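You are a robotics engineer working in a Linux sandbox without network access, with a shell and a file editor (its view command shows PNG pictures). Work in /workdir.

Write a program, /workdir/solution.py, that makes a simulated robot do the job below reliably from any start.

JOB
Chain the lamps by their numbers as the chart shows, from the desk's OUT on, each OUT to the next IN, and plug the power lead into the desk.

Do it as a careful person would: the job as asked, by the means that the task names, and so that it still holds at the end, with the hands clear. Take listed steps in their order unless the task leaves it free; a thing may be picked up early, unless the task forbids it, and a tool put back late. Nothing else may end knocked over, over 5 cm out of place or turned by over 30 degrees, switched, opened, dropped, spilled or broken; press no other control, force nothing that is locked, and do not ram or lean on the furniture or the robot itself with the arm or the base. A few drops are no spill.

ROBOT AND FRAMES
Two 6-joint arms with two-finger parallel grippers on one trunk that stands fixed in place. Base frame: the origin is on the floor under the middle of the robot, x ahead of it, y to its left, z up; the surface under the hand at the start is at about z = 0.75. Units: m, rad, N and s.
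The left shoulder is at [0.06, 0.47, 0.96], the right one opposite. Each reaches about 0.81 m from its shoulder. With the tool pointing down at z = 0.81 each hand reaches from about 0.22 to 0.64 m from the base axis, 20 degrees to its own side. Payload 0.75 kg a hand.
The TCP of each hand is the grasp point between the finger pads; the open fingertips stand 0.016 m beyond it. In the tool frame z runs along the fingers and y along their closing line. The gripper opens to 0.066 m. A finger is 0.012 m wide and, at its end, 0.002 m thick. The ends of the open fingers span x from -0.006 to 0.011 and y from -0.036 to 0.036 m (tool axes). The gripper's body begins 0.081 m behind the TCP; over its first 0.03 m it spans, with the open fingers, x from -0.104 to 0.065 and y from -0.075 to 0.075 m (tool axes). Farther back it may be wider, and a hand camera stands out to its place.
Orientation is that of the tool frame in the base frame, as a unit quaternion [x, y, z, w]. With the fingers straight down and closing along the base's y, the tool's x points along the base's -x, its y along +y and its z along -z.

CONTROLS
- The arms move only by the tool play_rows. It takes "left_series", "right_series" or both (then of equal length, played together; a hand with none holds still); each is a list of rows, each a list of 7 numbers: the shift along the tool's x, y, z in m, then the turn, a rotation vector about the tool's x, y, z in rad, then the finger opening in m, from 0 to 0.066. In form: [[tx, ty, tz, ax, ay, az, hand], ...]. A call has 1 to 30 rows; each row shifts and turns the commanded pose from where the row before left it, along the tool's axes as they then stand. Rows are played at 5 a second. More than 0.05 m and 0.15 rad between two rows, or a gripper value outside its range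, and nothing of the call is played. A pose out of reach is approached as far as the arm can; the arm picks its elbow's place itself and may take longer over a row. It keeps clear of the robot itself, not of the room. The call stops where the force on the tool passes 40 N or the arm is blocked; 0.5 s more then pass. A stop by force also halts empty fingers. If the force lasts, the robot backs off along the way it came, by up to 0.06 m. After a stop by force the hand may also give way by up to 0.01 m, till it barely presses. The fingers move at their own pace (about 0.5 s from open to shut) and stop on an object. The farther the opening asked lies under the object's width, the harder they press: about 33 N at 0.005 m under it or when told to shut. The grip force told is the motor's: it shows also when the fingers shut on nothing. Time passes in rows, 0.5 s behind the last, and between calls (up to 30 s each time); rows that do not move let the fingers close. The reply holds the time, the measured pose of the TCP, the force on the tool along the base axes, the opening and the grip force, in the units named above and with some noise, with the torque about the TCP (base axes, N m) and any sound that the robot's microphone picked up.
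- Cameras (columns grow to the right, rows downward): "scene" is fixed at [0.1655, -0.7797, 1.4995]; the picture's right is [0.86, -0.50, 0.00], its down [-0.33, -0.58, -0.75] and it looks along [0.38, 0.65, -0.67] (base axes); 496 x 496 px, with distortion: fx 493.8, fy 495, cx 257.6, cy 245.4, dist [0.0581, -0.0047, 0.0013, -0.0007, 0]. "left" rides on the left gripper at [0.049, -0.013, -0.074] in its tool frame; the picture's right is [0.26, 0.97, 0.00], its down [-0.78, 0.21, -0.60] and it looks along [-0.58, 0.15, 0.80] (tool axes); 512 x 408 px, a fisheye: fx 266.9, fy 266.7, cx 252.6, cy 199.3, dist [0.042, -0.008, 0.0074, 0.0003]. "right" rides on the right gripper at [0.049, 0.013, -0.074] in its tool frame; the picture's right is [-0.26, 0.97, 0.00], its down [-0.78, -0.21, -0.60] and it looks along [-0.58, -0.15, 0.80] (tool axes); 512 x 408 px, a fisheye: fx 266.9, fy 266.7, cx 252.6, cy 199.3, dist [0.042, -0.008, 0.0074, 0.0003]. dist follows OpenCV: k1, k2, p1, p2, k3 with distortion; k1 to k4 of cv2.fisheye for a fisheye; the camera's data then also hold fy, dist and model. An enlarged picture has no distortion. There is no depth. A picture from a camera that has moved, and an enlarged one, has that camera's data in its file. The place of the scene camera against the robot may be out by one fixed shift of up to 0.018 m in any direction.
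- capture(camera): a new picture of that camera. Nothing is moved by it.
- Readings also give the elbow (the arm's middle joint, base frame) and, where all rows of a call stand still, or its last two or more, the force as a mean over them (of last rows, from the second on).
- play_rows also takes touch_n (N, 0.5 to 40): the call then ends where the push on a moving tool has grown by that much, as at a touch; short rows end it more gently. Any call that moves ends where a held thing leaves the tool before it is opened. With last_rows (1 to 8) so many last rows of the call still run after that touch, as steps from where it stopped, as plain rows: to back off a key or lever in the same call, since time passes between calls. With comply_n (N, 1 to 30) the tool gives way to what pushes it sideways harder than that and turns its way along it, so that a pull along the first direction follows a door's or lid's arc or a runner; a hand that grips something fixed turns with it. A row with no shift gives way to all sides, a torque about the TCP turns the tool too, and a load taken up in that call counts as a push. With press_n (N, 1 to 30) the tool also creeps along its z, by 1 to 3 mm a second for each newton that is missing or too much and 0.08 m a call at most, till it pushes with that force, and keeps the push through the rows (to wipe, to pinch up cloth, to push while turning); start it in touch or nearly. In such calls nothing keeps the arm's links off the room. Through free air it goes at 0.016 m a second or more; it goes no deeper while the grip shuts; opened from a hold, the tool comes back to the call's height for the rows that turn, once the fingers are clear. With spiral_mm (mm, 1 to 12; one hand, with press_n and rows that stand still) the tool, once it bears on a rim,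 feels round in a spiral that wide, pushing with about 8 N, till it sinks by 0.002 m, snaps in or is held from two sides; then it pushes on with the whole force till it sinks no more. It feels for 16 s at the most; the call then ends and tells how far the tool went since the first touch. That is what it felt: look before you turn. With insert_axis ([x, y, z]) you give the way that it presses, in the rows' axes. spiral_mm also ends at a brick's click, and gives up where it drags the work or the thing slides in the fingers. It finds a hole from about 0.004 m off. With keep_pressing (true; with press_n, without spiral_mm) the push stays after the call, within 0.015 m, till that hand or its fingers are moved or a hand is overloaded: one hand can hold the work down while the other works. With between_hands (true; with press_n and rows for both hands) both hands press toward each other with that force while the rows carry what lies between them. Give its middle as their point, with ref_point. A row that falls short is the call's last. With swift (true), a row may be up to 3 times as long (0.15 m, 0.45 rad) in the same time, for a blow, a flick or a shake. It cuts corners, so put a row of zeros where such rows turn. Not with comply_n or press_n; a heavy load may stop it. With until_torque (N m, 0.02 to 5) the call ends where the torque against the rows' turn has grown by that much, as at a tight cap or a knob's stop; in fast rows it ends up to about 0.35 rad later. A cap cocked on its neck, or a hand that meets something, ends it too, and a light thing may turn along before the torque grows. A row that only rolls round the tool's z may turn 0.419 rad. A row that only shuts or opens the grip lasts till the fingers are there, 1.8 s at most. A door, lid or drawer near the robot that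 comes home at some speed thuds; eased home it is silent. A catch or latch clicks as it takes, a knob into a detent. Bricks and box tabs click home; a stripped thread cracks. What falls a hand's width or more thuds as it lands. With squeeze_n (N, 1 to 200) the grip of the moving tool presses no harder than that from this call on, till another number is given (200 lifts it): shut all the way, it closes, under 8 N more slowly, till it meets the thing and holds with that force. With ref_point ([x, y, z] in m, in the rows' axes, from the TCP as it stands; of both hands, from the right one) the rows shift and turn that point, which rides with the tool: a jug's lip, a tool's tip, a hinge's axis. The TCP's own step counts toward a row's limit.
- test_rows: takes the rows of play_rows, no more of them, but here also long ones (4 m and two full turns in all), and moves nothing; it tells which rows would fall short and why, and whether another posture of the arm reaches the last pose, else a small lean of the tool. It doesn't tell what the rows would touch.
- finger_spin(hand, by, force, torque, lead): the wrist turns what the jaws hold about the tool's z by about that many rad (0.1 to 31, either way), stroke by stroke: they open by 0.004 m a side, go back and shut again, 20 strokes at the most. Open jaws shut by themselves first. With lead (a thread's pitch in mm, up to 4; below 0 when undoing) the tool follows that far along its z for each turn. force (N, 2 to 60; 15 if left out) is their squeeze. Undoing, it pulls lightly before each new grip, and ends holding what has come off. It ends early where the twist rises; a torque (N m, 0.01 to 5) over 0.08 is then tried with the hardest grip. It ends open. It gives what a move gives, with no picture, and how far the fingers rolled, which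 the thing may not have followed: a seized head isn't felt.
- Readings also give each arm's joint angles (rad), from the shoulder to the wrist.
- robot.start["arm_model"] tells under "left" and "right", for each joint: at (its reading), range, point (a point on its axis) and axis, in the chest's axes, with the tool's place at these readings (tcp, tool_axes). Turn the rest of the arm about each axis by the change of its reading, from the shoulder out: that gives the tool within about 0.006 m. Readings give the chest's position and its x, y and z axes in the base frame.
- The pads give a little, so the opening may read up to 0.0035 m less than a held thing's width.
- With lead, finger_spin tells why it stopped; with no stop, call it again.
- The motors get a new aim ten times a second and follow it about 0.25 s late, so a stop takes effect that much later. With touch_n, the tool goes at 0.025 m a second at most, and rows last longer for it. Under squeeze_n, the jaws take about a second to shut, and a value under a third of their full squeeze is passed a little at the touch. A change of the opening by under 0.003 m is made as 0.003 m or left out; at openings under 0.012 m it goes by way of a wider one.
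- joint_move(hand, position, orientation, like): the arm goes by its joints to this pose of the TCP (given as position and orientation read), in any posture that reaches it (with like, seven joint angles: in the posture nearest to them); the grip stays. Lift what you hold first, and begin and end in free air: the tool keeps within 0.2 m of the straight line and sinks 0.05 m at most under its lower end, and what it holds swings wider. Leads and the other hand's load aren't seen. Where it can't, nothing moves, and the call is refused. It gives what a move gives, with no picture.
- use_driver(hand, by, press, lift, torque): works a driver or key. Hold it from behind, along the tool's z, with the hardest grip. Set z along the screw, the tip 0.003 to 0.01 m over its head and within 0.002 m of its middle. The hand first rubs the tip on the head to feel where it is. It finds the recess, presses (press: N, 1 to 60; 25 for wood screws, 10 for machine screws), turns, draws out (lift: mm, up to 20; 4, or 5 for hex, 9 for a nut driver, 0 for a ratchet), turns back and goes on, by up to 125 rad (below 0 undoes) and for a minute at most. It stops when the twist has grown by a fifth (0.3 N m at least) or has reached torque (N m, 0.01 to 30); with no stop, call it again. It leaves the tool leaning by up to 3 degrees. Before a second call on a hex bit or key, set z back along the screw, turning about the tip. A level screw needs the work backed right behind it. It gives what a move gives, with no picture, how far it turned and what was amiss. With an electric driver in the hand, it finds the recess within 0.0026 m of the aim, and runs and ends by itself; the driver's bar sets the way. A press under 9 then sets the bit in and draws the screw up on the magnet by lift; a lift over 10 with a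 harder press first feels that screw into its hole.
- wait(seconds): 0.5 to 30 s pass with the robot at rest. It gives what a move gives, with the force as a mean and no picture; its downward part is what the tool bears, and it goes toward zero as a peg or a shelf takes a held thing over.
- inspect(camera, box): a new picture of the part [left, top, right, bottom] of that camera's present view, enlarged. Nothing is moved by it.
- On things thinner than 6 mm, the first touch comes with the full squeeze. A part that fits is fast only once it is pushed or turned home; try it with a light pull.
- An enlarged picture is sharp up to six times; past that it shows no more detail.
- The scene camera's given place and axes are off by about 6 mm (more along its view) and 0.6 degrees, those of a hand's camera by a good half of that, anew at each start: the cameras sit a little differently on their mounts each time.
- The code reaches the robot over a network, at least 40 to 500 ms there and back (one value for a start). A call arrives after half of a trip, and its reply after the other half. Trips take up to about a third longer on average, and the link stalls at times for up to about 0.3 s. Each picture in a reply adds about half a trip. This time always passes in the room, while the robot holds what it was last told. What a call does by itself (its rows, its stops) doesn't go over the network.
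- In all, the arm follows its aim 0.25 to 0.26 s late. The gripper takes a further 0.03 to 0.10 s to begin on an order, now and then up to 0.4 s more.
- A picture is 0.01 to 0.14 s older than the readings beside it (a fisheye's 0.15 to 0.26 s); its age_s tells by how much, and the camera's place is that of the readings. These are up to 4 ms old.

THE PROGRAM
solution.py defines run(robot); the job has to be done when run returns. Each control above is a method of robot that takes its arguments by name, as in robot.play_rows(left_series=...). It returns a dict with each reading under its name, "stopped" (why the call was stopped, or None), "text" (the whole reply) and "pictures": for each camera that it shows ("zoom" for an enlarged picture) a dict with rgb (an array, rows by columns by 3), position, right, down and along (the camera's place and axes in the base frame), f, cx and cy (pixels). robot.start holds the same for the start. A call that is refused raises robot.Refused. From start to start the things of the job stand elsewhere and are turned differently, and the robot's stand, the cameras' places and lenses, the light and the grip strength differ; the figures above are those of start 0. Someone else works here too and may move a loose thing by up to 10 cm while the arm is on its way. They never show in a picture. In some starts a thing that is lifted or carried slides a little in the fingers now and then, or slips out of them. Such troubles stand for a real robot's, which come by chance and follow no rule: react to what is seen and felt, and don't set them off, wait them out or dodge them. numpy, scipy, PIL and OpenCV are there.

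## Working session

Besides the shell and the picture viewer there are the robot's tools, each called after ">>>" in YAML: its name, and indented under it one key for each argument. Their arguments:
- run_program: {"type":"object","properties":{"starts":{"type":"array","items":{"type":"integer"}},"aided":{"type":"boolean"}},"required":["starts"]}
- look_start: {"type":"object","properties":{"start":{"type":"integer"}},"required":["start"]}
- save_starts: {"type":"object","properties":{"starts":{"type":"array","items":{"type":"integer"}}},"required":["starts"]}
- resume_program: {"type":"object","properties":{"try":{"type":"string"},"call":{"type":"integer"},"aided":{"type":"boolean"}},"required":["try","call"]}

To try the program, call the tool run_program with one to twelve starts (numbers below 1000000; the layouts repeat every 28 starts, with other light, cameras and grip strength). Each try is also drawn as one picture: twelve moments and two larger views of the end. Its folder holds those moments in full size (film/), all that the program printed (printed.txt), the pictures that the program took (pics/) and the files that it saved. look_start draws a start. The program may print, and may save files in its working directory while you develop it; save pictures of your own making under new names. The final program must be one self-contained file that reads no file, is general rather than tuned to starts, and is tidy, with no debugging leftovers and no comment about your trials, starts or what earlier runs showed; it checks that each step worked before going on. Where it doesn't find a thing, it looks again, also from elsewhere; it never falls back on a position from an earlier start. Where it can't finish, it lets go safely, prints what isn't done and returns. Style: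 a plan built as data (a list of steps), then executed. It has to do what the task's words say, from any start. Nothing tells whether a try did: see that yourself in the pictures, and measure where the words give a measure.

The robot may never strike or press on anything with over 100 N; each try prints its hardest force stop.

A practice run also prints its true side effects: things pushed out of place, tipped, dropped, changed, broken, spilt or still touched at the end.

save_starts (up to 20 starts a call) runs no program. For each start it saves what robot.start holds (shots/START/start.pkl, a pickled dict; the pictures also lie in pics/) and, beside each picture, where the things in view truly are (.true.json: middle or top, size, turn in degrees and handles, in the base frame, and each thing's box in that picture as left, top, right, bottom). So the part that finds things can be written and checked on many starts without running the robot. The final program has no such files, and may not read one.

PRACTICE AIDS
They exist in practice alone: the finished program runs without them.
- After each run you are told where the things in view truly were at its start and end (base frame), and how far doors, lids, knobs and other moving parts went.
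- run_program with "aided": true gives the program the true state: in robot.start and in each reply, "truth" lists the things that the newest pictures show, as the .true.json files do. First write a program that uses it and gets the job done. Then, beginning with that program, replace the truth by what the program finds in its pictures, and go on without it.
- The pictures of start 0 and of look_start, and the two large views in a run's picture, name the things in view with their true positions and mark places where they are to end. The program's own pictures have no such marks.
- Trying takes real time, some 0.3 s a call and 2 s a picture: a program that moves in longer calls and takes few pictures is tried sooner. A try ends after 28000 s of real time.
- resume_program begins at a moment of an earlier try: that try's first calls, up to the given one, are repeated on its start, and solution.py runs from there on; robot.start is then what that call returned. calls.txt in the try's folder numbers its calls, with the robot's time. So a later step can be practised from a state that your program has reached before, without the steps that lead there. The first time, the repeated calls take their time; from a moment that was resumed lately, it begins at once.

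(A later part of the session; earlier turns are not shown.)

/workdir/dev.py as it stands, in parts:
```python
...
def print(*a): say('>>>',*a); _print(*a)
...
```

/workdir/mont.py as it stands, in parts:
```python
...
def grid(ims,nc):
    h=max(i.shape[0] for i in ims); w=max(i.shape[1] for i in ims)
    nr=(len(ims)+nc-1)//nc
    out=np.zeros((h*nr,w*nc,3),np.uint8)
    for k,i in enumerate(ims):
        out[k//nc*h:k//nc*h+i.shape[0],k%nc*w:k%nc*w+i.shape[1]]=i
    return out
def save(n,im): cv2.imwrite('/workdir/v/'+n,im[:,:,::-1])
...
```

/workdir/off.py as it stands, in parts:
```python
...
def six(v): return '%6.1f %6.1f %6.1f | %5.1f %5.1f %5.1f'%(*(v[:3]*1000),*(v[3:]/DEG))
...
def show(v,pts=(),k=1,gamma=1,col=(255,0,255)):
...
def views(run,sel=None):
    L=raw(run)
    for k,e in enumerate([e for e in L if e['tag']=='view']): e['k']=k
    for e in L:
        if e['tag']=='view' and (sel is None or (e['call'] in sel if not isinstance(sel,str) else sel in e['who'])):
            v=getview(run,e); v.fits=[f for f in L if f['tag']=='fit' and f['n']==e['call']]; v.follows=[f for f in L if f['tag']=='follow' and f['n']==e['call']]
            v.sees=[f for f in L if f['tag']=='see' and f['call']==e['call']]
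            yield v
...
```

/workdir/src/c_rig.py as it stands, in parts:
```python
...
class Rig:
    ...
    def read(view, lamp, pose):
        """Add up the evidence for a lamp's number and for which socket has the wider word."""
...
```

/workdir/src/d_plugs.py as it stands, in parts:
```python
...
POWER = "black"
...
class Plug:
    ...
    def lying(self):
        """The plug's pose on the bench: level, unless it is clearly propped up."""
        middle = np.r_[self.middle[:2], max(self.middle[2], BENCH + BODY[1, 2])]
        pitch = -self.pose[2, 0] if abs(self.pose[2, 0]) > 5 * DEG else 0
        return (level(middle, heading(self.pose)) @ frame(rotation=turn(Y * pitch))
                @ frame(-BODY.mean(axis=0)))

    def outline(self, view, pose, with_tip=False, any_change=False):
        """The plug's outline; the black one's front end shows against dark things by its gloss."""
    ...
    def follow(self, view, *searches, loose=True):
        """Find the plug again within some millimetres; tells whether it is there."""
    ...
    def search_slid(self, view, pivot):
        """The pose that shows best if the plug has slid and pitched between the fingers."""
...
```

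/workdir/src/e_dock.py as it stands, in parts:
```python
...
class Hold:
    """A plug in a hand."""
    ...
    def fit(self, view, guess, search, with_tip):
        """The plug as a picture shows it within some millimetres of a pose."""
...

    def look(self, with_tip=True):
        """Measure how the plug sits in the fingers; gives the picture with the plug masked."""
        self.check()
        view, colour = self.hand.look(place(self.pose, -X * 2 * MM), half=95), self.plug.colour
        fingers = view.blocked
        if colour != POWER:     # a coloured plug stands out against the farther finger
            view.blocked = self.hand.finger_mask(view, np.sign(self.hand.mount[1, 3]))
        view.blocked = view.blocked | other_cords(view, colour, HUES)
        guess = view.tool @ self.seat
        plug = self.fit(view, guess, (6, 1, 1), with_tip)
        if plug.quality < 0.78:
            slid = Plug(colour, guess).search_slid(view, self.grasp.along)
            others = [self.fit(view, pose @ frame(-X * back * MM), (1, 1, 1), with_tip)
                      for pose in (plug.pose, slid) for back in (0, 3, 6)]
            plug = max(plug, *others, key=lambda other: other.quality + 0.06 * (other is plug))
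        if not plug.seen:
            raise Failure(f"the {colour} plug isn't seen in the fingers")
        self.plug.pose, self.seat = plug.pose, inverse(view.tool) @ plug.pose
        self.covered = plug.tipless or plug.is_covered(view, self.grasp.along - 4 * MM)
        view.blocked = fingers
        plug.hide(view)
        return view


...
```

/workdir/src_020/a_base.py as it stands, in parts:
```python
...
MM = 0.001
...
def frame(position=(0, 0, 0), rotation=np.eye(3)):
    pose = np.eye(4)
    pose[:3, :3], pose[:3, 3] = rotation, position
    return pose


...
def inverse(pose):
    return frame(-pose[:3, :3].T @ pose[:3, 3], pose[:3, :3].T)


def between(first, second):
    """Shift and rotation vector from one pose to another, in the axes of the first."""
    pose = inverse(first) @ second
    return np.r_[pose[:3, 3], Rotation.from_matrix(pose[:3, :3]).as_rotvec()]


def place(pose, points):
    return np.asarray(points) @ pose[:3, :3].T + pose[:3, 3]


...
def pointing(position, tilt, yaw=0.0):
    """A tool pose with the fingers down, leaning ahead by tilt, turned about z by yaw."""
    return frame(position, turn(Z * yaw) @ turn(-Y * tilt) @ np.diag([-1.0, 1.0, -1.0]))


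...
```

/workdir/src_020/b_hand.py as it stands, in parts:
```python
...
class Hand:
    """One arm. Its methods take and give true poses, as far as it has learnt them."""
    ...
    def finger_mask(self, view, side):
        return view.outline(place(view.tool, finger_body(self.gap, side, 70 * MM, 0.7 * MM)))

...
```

View /workdir/v/a.png

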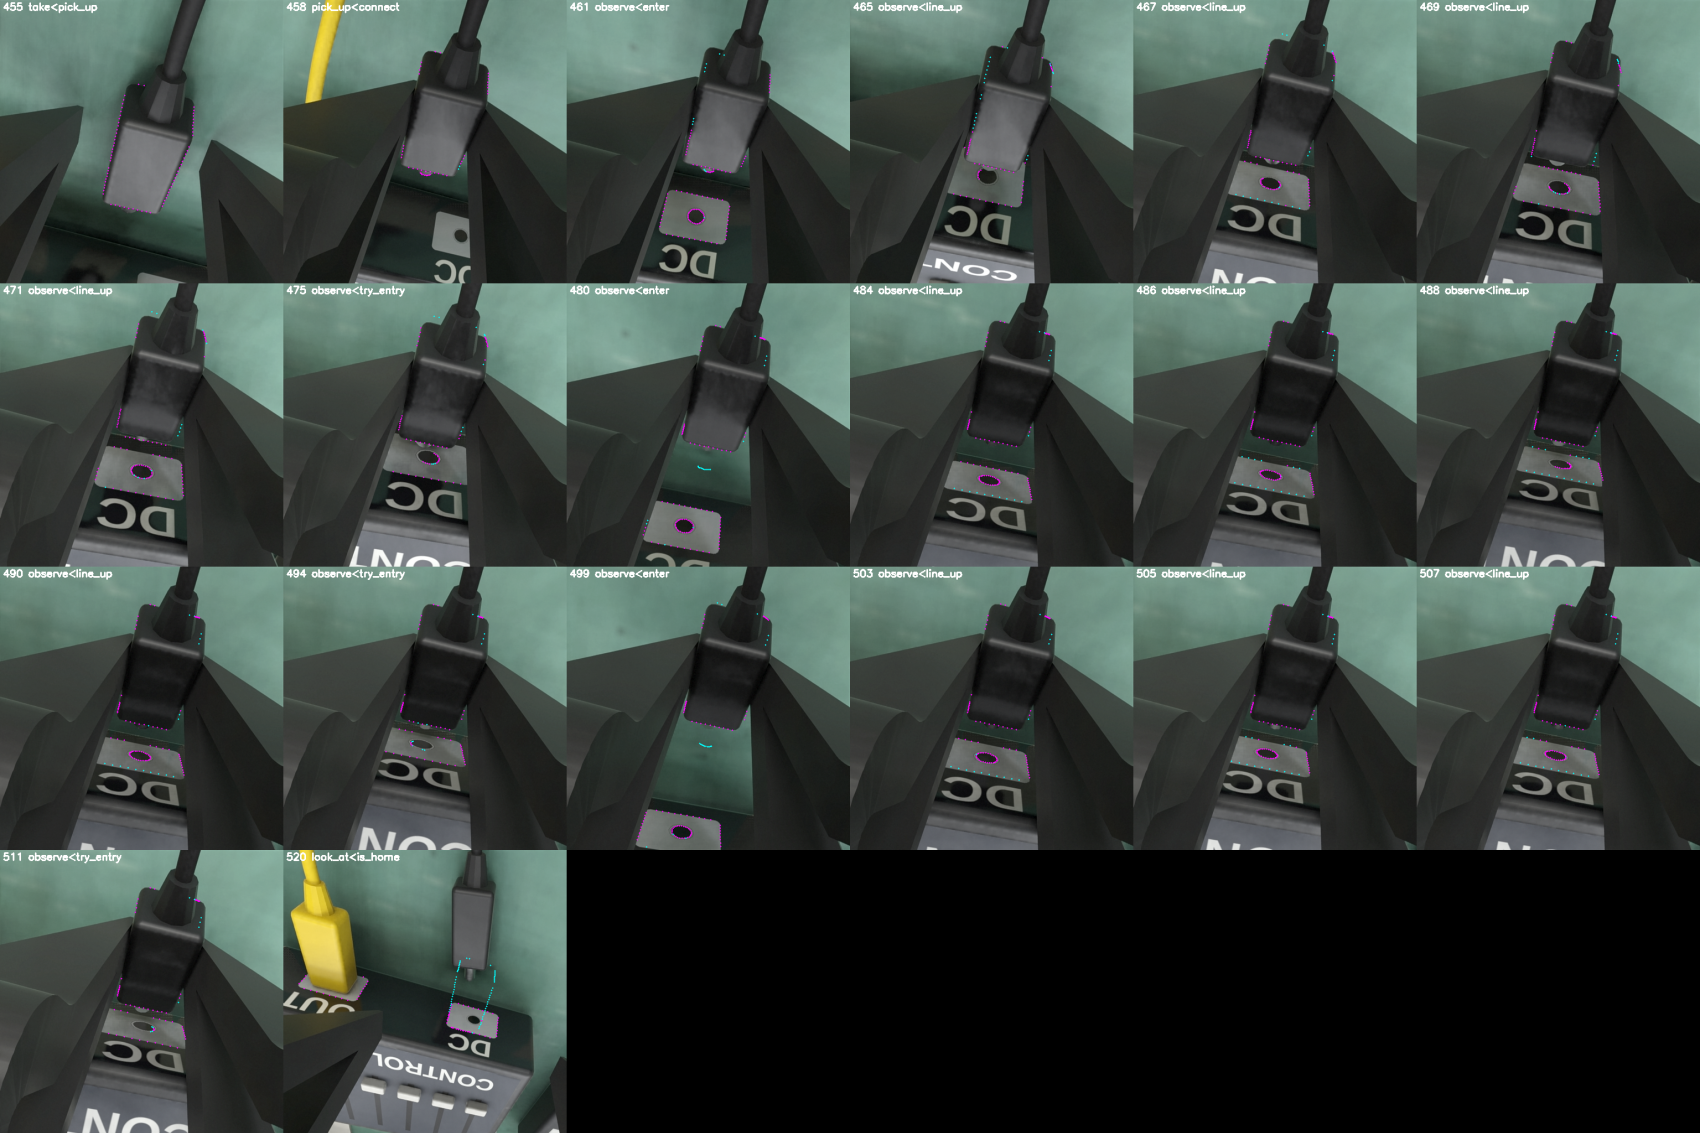

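```bash
cd /workdir && python3 - <<'E'
p='src/e_dock.py'; s=open(p).read()
a=s.index('        guess = view.tool @ self.seat'); b=s.index('        if not plug.seen:')
s=s[:a]+'''        plug = self.best_fit(view, with_tip)
'''+s[b:]
s=s.replace('''    def look(self, with_tip=True):
''','''    def best_fit(self, view, with_tip):
        """The plug where it sat, unless it shows clearly better as slid in the fingers."""
        guess, ends = view.tool @ self.seat, np.outer((-30 * MM, 10 * MM), X)

        def merit(plug):
            return plug.quality - 15 * np.abs(place(inverse(guess) @ plug.pose, ends) - ends).max()

        fits = [self.fit(view, guess, (0, 0, 0), with_tip)]
        if fits[0].quality < 0.88:
            fits.append(self.fit(view, guess, (6, 1, 1), with_tip))
        if max(plug.quality for plug in fits) < 0.75:
            slid = Plug(self.plug.colour, guess).search_slid(view, self.grasp.along)
            fits += [self.fit(view, pose @ frame(-X * back * MM), (1, 1, 1), with_tip)
                     for pose in (guess, slid) for back in (0, 3, 6)]
        return max(fits, key=merit)

    def look(self, with_tip=True):
''')
open(p,'w').write(s)
E
cat > e25.py <<'E'
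from off import *
import types
ims=[]; cols=sys.argv[1].split(','); Q=[]
for r in sys.argv[2:]:
    r=os.path.basename(r); V=list(views(r)); seat=None; mounts={}
    for v in V:
        if v.who.startswith('take<') and v.follows:
            f=v.follows[0]; col=f['colour']; p=Plug(col,f['pose']); seat=None; first=True
            if col in cols and f['ok']:
                p.follow(copy(v),5,loose='is_home' not in v.who); last=(v,p)
                rel=inverse(v.tool)@p.pose
                tilt=np.arctan2(v.tool[:3,2]@p.lying[:3,0],-(v.tool[:3,2]@p.lying[:3,2]))
                R=pointing((0,0,0),tilt)[:3,:3].T
                seat=frame(place(rel,-X*17*MM)*(1,0,1),R)@frame(X*17*MM)
        elif seat is not None and v.who.split('<')[0] in('pick_up','observe'):
            mount=inverse(v.tool)@v.pose
            hand=types.SimpleNamespace(gap=v.gap,mount=mount,pose=v.tool,look=lambda *a,**k:v)
            hand.finger_mask=lambda view,side:Hand.finger_mask(hand,view,side)
            h=Hold.__new__(Hold); h.hand=hand; h.seat=seat; h.plug=Plug(col,v.tool@seat); h.grasp=types.SimpleNamespace(along=-17*MM)
            tip=not(v.who=='observe<try_entry' or v.who=='observe<is_home' or col==POWER and 'line_up' in v.who)
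            fits=[]; h.fit=lambda *a:(fits.append(Hold.fit(h,*a)),fits[-1])[1]
            try: h.look(tip); ok=True
            except Failure as e: ok=False
            ch=between(seat,h.seat); seat=h.seat; h.plug.quality=max([f.quality for f in fits if not ok or f.pose is h.plug.pose])
            d=between(v.tool@v.sees[0]['seat'],h.plug.pose) if v.sees else np.zeros(6)
            Q.append(h.plug.quality)
            if not ok or h.plug.quality<.7 or np.linalg.norm(d[:3])>1*MM or not first and np.linalg.norm(ch[:3])>1.5*MM:
                print(r,v.n,col,v.who,ok,'q %.2f'%h.plug.quality,'vs log',six(d),' change',six(ch),'cov' if getattr(h,'covered',0) else '')
                v.blocked=None
                im=show(v,[place(h.plug.pose,h.plug.outline(v,h.plug.pose,tip)[:,:3])],gamma=.7)
                cv2.putText(im,f'{r} {v.n} {h.plug.quality:.2f}',(5,18),0,.6,(255,255,255),2); ims.append(im)
            first=False
print(len(Q),np.mean(Q))
g=grid(ims[:30],6); save(cols[0]+'.png',cv2.resize(g,None,fx=1700/g.shape[1],fy=1700/g.shape[1],interpolation=cv2.INTER_AREA))
E
(python3 e25.py black,white runs/020_* runs/021_* > /tmp/a1 & python3 e25.py red,yellow,blue,orange runs/020_* runs/021_* > /tmp/a2; wait); cat /tmp/a1 /tmp/a2
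```

```text
020_start10 366 white observe<enter True q 1.00 vs log   -0.7    0.8   -2.3 |  -0.6   5.2   1.9  change   -1.8   -0.3    0.9 |   0.1   0.2   0.1 
020_start10 608 black observe<try_entry True q 0.94 vs log   -1.2   -0.9    3.3 |   0.9  -3.5  -1.2  change   -0.1   -0.1    0.6 |   0.2  -1.1  -0.4 
020_start11 295 white pick_up<connect True q 0.70 vs log    0.0    0.0    0.0 |   0.0   0.0   0.0  change   -0.1    2.3    0.9 |   1.2   8.0   1.9 cov
020_start11 298 white observe<enter True q 0.72 vs log    0.1    0.2    0.7 |   0.4  -3.9   0.8  change   -1.2    0.4   -1.1 |   0.9   2.5   0.5 cov
020_start11 302 white observe<line_up True q 0.68 vs log   -2.8    0.3    1.1 |  -0.3  -2.7   0.9  change   -2.5    0.3    1.1 |  -0.3  -0.9   0.7 cov
020_start11 304 white observe<line_up True q 0.66 vs log   -0.3    0.2    0.4 |  -0.9  -2.8   0.5  change    1.9   -0.1   -0.4 |   0.1   0.2  -0.1 cov
020_start11 308 white observe<line_up True q 0.66 vs log   -2.5    0.2    1.3 |  -0.8   7.4  -0.7  change   -0.9    0.3    0.8 |  -0.2  -2.1   0.7 cov
020_start11 312 white observe<try_entry True q 0.68 vs log   -3.9    0.3    2.1 |  -0.9  20.0  -1.4  change   -2.1   -0.2    1.5 |   0.1  -0.7  -1.3 cov
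020_start11 346 white pick_up<connect True q 0.60 vs log    0.0    0.0    0.0 |   0.0   0.0   0.0  change    5.6   -1.1    0.3 |   0.6   0.7   0.0 cov
020_start11 348 white pick_up<connect True q 0.57 vs log    0.0    0.0    0.0 |   0.0   0.0   0.0  change    0.5   -0.6   -0.6 |   0.1  -2.5  -0.5 
020_start11 351 white observe<enter True q 0.54 vs log    0.3    0.7    1.5 |   9.3  -9.0   0.3  change   -1.1    0.3    1.9 |  -0.2  -5.0  -0.8 
020_start11 355 white observe<line_up True q 0.64 vs log   -1.3    0.7    1.4 |   9.9  -6.7  -0.2  change   -1.9    0.0    0.4 |   0.0   2.0  -0.8 
020_start11 359 white observe<try_entry True q 0.65 vs log   -0.9    0.8    1.7 |   9.5 -10.6   0.5  change    0.4    0.1    0.1 |  -0.3  -2.3   1.0 
020_start11 364 white observe<enter True q 0.53 vs log   -0.5    0.6    2.0 |   8.3 -15.8   1.0  change    0.6    0.2    0.5 |  -0.6  -6.8   1.6 
020_start11 372 white observe<try_entry True q 0.73 vs log   -0.1    0.5    0.9 |   4.6  -8.3   1.1  change   -0.1    0.1   -0.1 |  -1.9  -1.3   1.0 
020_start5 478 black observe<line_up True q 0.94 vs log    0.7    0.3   -1.2 |   0.0   0.0   0.0  change    0.6    0.2   -0.7 |   0.2   0.1  -0.2 
020_start9 288 white observe<enter True q 0.94 vs log    0.0   -0.0   -0.0 |   0.0  -0.0   0.0  change   -1.4   -0.6    0.8 |  -0.0  -0.1  -1.9 
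021_start14 255 white observe<enter True q 0.99 vs log   -0.4    1.1   -2.9 |  -1.3   6.0   2.5  change   -0.1    0.1    0.1 |   0.1  -0.0   0.4 
021_start18 299 white pick_up<connect True q 0.69 vs log    0.0    0.0    0.0 |   0.0   0.0   0.0  change   -0.5    0.8   -0.4 |   1.1   0.5   0.4 
021_start18 313 white pick_up<connect True q 0.59 vs log    0.0    0.0    0.0 |   0.0   0.0   0.0  change    0.5    0.2    0.7 |  -0.2  -0.8   0.7 cov
021_start18 327 white pick_up<connect True q 0.67 vs log    0.0    0.0    0.0 |   0.0   0.0   0.0  change    0.2   -0.4    0.7 |   0.2  -1.1  -0.7 
021_start21 461 black observe<enter True q 0.89 vs log   -3.3   -1.0    2.6 |  -0.2  -0.3  -0.0  change   -0.1   -0.1    0.1 |   0.2  -0.0  -0.1 
021_start21 465 black observe<line_up True q 0.94 vs log   -2.6   -1.0   -0.7 |  -0.8  24.4   0.6  change   -0.1    0.0   -0.3 |  -0.2   1.4  -0.0 
021_start21 467 black observe<line_up True q 0.92 vs log   -0.4   -0.0   -3.4 |   0.2  21.9   0.1  change    0.0    0.1    0.5 |   0.1  -1.2   0.3 
021_start21 469 black observe<line_up True q 0.92 vs log   -1.0   -0.0   -5.8 |   0.7  20.0   0.1  change    0.0    0.0    0.1 |   0.2  -0.3   0.1 
021_start21 471 black observe<line_up True q 0.95 vs log    0.2    0.0   -3.2 |   0.9  17.3   0.2  change   -0.2    0.0    1.4 |   0.1  -1.9   0.2 
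021_start21 475 black observe<try_entry True q 1.00 vs log    0.0    0.1   -3.4 |   0.1  19.9   0.2  change    0.1   -0.1   -1.5 |   0.1   2.2  -0.2 
021_start21 480 black observe<enter True q 1.00 vs log   -2.0   -0.0   -4.9 |   0.2  34.7  -0.3  change    0.0   -0.1    0.0 |   0.0   0.4  -0.2 
021_start21 484 black observe<line_up True q 1.00 vs log   -2.1   -0.1   -4.8 |   0.2  35.2  -0.4  change    0.2    0.0   -0.3 |  -0.1  -0.1   0.0 
021_start21 486 black observe<line_up True q 1.00 vs log   -2.1   -0.1   -4.8 |   0.1  35.3  -0.4  change    0.0    0.0   -0.1 |  -0.1   0.1   0.0 
021_start21 488 black observe<line_up True q 1.00 vs log   -2.1   -0.1   -4.8 |   0.0  35.2  -0.4  change   -0.0   -0.0    0.0 |  -0.0   0.0  -0.0 
021_start21 490 black observe<line_up True q 1.00 vs log   -2.1   -0.1   -4.7 |  -0.0  35.2  -0.4  change    0.0    0.0   -0.0 |  -0.0  -0.0   0.0 
021_start21 494 black observe<try_entry True q 0.97 vs log   -2.1   -0.1   -4.7 |  -0.1  34.8  -0.5  change    0.1   -0.0   -0.0 |  -0.1  -0.1  -0.1 
021_start21 499 black observe<enter True q 1.00 vs log   -1.7   -0.0   -4.4 |  -0.0  32.1  -0.3  change   -0.2   -0.1    0.3 |   0.1  -0.1  -0.0 
021_start21 503 black observe<line_up True q 1.00 vs log   -1.9   -0.1   -4.6 |  -0.0  34.1  -0.4  change    0.2    0.1   -0.3 |  -0.1   0.2   0.1 
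021_start21 505 black observe<line_up True q 1.00 vs log   -2.0   -0.1   -4.7 |  -0.1  34.8  -0.4  change    0.0   -0.0    0.0 |  -0.0  -0.1  -0.0 
021_start21 507 black observe<line_up True q 1.00 vs log   -2.0   -0.1   -4.8 |  -0.1  34.8  -0.4  change    0.1   -0.0   -0.1 |  -0.0  -0.1  -0.0 
021_start21 511 black observe<try_entry True q 1.00 vs log   -2.0   -0.1   -4.8 |  -0.1  34.8  -0.5  change   -0.0   -0.0    0.0 |   0.0   0.0  -0.0 
288 0.9321364360280988
020_start10 409 blue observe<line_up True q 0.92 vs log    0.1   -0.0   -0.1 |   0.1  -0.0   0.0  change   -1.6    0.2    0.6 |   0.1   0.0  -0.4 
020_start7 340 blue observe<line_up True q 0.98 vs log    1.3   -0.2   -0.5 |  -0.0  -0.2   0.3  change    1.2   -0.2   -0.5 |  -0.1  -0.2   0.2 
020_start8 118 yellow observe<line_up True q 0.99 vs log    0.1    0.0   -0.1 |  -0.1  -0.0  -0.0  change   -1.5   -0.3    0.8 |  -0.2   0.3   0.2 
020_start8 169 red observe<line_up True q 0.75 vs log    0.1    0.0   -0.0 |  -0.1  -0.0  -0.0  change   -1.3   -0.6    1.0 |   0.5  -1.1  -0.7 
020_start9 173 red observe<line_up True q 0.87 vs log    0.2   -0.0   -0.1 |   0.1  -0.0   0.0  change   -1.6    0.3    0.6 |   0.0  -0.2  -0.0 
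020_start9 206 red observe<line_up True q 0.88 vs log   -0.0    0.0    0.0 |  -0.0   0.0  -0.0  change   -1.6    0.1   -1.7 |   0.2  -0.8   0.2 
021_start12 399 blue observe<line_up True q 0.88 vs log    0.1   -0.0   -0.1 |   0.1  -0.0   0.0  change   -1.5    0.2    0.6 |   0.3  -0.2  -0.2 
021_start13 101 yellow observe<line_up True q 0.95 vs log   -0.1   -0.0    0.0 |   0.1  -0.0   0.0  change   -1.4   -0.3    0.7 |  -0.0   0.3   0.2 
021_start17 210 red observe<line_up True q 0.97 vs log    0.1   -0.0   -0.0 |  -0.1   0.0  -0.0  change   -1.4   -0.4    0.6 |  -0.2   0.2   0.0 
021_start21 66 yellow observe<enter True q 0.90 vs log   -0.0    0.0    0.0 |   0.0   0.0   0.0  change   -0.6   -0.0    2.1 |   0.9 -14.9   0.3 
021_start21 152 red observe<line_up True q 0.97 vs log    0.1   -0.0   -0.0 |   0.0  -0.0   0.0  change   -1.4    0.3    0.6 |   0.1   0.1  -0.1 
021_start22 101 yellow observe<line_up True q 0.98 vs log    2.0   -0.4   -0.5 |  -0.0  -1.7   0.2  change   -0.2    0.1    0.1 |  -0.2  -0.1   0.2 
021_start22 103 yellow observe<line_up True q 0.89 vs log    1.3   -0.2   -0.4 |   0.0  -0.2   0.2  change   -0.4    0.0    0.1 |  -0.1   0.2  -0.2 
021_start22 111 yellow observe<try_entry True q 0.97 vs log    1.0   -0.2   -0.3 |  -0.1  -0.9   0.1  change    0.3   -0.0    0.7 |  -0.1  -2.2   0.1 
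676 0.9476884323105289
```

```bash
cd /workdir && wc -l src/*.py dev.py && cat dev.py && cat build.sh
```

```text
  263 src/a_base.py
  248 src/b_hand.py
  316 src/c_rig.py
  316 src/d_plugs.py
  195 src/e_dock.py
  528 src/f_job.py
  105 dev.py
 1971 total

# ================= dev helpers
import pickle as _pk, functools as _ft
np.set_printoptions(suppress=True,linewidth=200,precision=2)
_S=dict(calls=0,clock=0,view=0,depth=0,reply=None)
def keep(tag,**k):
    with open('log.pkl','ab') as f: _pk.dump(dict(tag=tag,call=_S['calls'],clock=_S['clock'],**k),f)
def mm(v): return np.round(np.asarray(v)*1000,1)
def six(v): return '%6.1f %6.1f %6.1f | %5.1f %5.1f %5.1f'%(*(v[:3]*1000),*(v[3:]/DEG))
def p6(T): return six(between(np.eye(4),T))
_print=print
def say(*a):
    with open('trace.txt','a') as f: _print('%4d %5.0f'%(_S['calls'],_S['clock']),*a,file=f)
def print(*a): say('>>>',*a); _print(*a)
class _Proxy:
    def __init__(s,r): s.r=r; s.start=r.start; s.Refused=r.Refused
    def __getattr__(s,n):
        def f(**k):
            _S['calls']+=1; R=getattr(s.r,n)(**k); _S['clock']=R.get('clock',_S['clock']); _S['reply']=R
            if R.get('stopped') or R.get('heard') or 'out of reach' in R['text']:
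                say('   !!',R.get('stopped'),R.get('heard'),[l for l in R['text'].split('\n') if 'out of reach' in l])
            return R
        return f
def _after(owner,name):
    def deco(g):
        f=getattr(owner,name) if owner else globals()[name]
        def w(*a,**k):
            try: r=f(*a,**k)
            except Failure as e: g(e,*a,**k); raise
            g(r,*a,**k); return r
        if owner: setattr(owner,name,w)
        else: globals()[name]=w
    return deco
_play=Hand.play
def _logged(self,rows,**o):
    aim=self.aim; q0=self.joints.copy(); r=_play(self,rows,**o); R=_S['reply']
    keep('call',hand=self.name,aim=self.solve(aim,self.joints),q=self.joints.copy(),q0=q0,F=self.force,T=np.array(R[self.name+'_wrist_torque']),stopped=r,heard=R.get('heard'),n=len(rows),gap=self.gap,pose=self.pose)
    self._lag=aim[:3,3]-self.chain(self.joints)[0][:3,3]
    return r
Hand.play=_logged
@_after(Hand,'look')
def _(v,h,*a,**k):
    import sys
    f=sys._getframe(2); names=[]
    while f and len(names)<2:
        if f.f_code.co_name not in('w','_o','look','view_from','<listcomp>'): names.append(f.f_code.co_name)
        f=f.f_back
    v.n=_S['calls']; keep('view',hand=h.name,gap=h.gap,who='<'.join(names),**{k:getattr(v,k) for k in('size','focal','centre','fisheye','pose','joints','tool')})
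@_after(None,'fit_outline')
def _(fit,v,im,pose,outline,*a,**k):
    keep('fit',n=v.n,pose=fit.pose,cam=v.pose,px=v.project(place(fit.pose,outline(fit.pose)[:,:3])).astype(np.float32),agree=fit.agreeing,vis=fit.visible)
@_after(Hand,'find_fingers')
def _(r,h): say('fingers',r,six(between(h.given_mount,h.mount)))
@_after(Rig,'sight_lamps')
def _(r,g,h,v): say('lamps',r,len(g.lamps),mm(v.tool[:3,3]))
@_after(Job,'survey')
def _(r,j):
    for u in j.rig.units: say(u.is_desk,p6(u.pose),u.digit_scores,u.lettering)
def _pp(p): return '%s(%d,%d,%d,%.2f)'%(p.colour[:3],*mm(p.pose[:2,3]),heading(p.pose)/DEG,p.quality)
@_after(Overview,'plugs')
def _(r,o,c):
    if r: say('   over',' '.join(map(_pp,r)))
@_after(Job,'make_plan')
def _(r,j,l):
    for s in r[:10]: say('plan',s.title,round(float(s.socket.pose[1,3])*1e3),_pp(s.plug))
@_after(Plug,'follow')
def _(r,p,v,*a):
    keep('follow',n=v.n,pose=p.pose,colour=p.colour,q=p.quality,ok=r)
    if not r: say('   follow failed',p.colour,p6(p.pose),'q %.2f c %.2f'%(p.quality,p.coloured_share(v)))
@_after(Job,'pick_up')
def _(r,j,g,p): say('pick',g.hand.name,'tilt %.0f skew %.0f along %.0f %s'%(g.tilt/DEG,g.skew/DEG,g.along/MM,'SNUG'*int(g.snug)),_pp(p),'gap',mm(g.hand.gap),r if isinstance(r,Failure) else 'seat '+six(between(inverse(g.shut.pose),r.seat))+' COVERED'*int(r.covered)+' TIPLESS'*int(p.tipless))
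@_after(Job,'put_down')
def _(r,j,h,s): say('put down',p6(s))
@_after(Job,'in_the_way')
def _(r,j,s,o):
    if r: say('IN THE WAY',s.title,_pp(r.plug),'of',r.title,'by %.0f'%(1e3*s.hindrance(r,r.plug.lying)))
@_after(Job,'docking_grasp')
def _(r,j,p,s,a):
    if not r: say('STAGING',_pp(p),'for',mm(s.pose[:2,3]))
@_after(Job,'free_spot')
def _(r,j,*a): say('   spot',p6(r[0]),'ease %.2f'%r[1])
@_after(Plug,'search_slid')
def _(r,p,*a): say('   slid search, q was %.2f'%p.quality,six(between(p.pose,r)))
_obs=Docking.observe
def _o(d,*a,**k):
    t0=d.tip; s0=d.hold.seat; r=_obs(d,*a,**k)
    say('  see',r,'kin',mm(t0),'vis',mm(d.tip),'seat',six(between(s0,d.hold.seat)),'q %.2f'%d.hold.plug.quality); keep('see',kin=t0,vis=d.tip,seat=d.hold.seat,mouth=d.mouth,ok=r,colour=d.hold.plug.colour,hand=d.hand.name); return r
Docking.observe=_o
@_after(Docking,'press')
def _(r,d,dep,ac,f,lean=None):
    if f>2 or f<0: say('  press',f,mm(d.tip),'F',d.hand.force,'lag',mm(d.hand._lag),'' if lean is None or not np.any(lean) else 'WIGGLE %s'%(np.array(lean)/DEG))
@_after(Plug,'standing_out')
def _(r,p,v,m): say('   out %.1f'%(r*1e3),six(between(m,p.pose)))
@_after(Rig,'note_gaps')
def _(r,g): say('gaps',[(round(u.pose[0,3]*1e3),round(u.pose[1,3]*1e3),round(float(heading(u.pose)/DEG),1),bool(u.backed)) for u in sorted(g.units,key=lambda u:-u.pose[1,3])])
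@_after(Job,'slide_back')
def _(r,j,s): say('SLID',p6(s.unit.pose),s.unit.backed)
@_after(Hand,'press')
def _(r,h,pose,c,f):
    import sys
    if sys._getframe(2).f_code.co_name=='slide_back': say('  slide',f,six(between(pose,h.pose)),mm(h.pose[:3,3]),'F',h.force)
@_after(Job,'is_home')
def _(r,j,s): say('HOME' if r==True else 'NOT HOME',s.title,'clicked' if s.socket.clicked else 'NO CLICK','unit',p6(s.socket.unit.pose))
_run=run
def run(robot): _run(_Proxy(robot))
cd /workdir; cat src/*.py dev.py ${1:-exp.py} > solution.py; python3 -m pyflakes solution.py 2>/dev/null; python3 -c "import solution"; date
```

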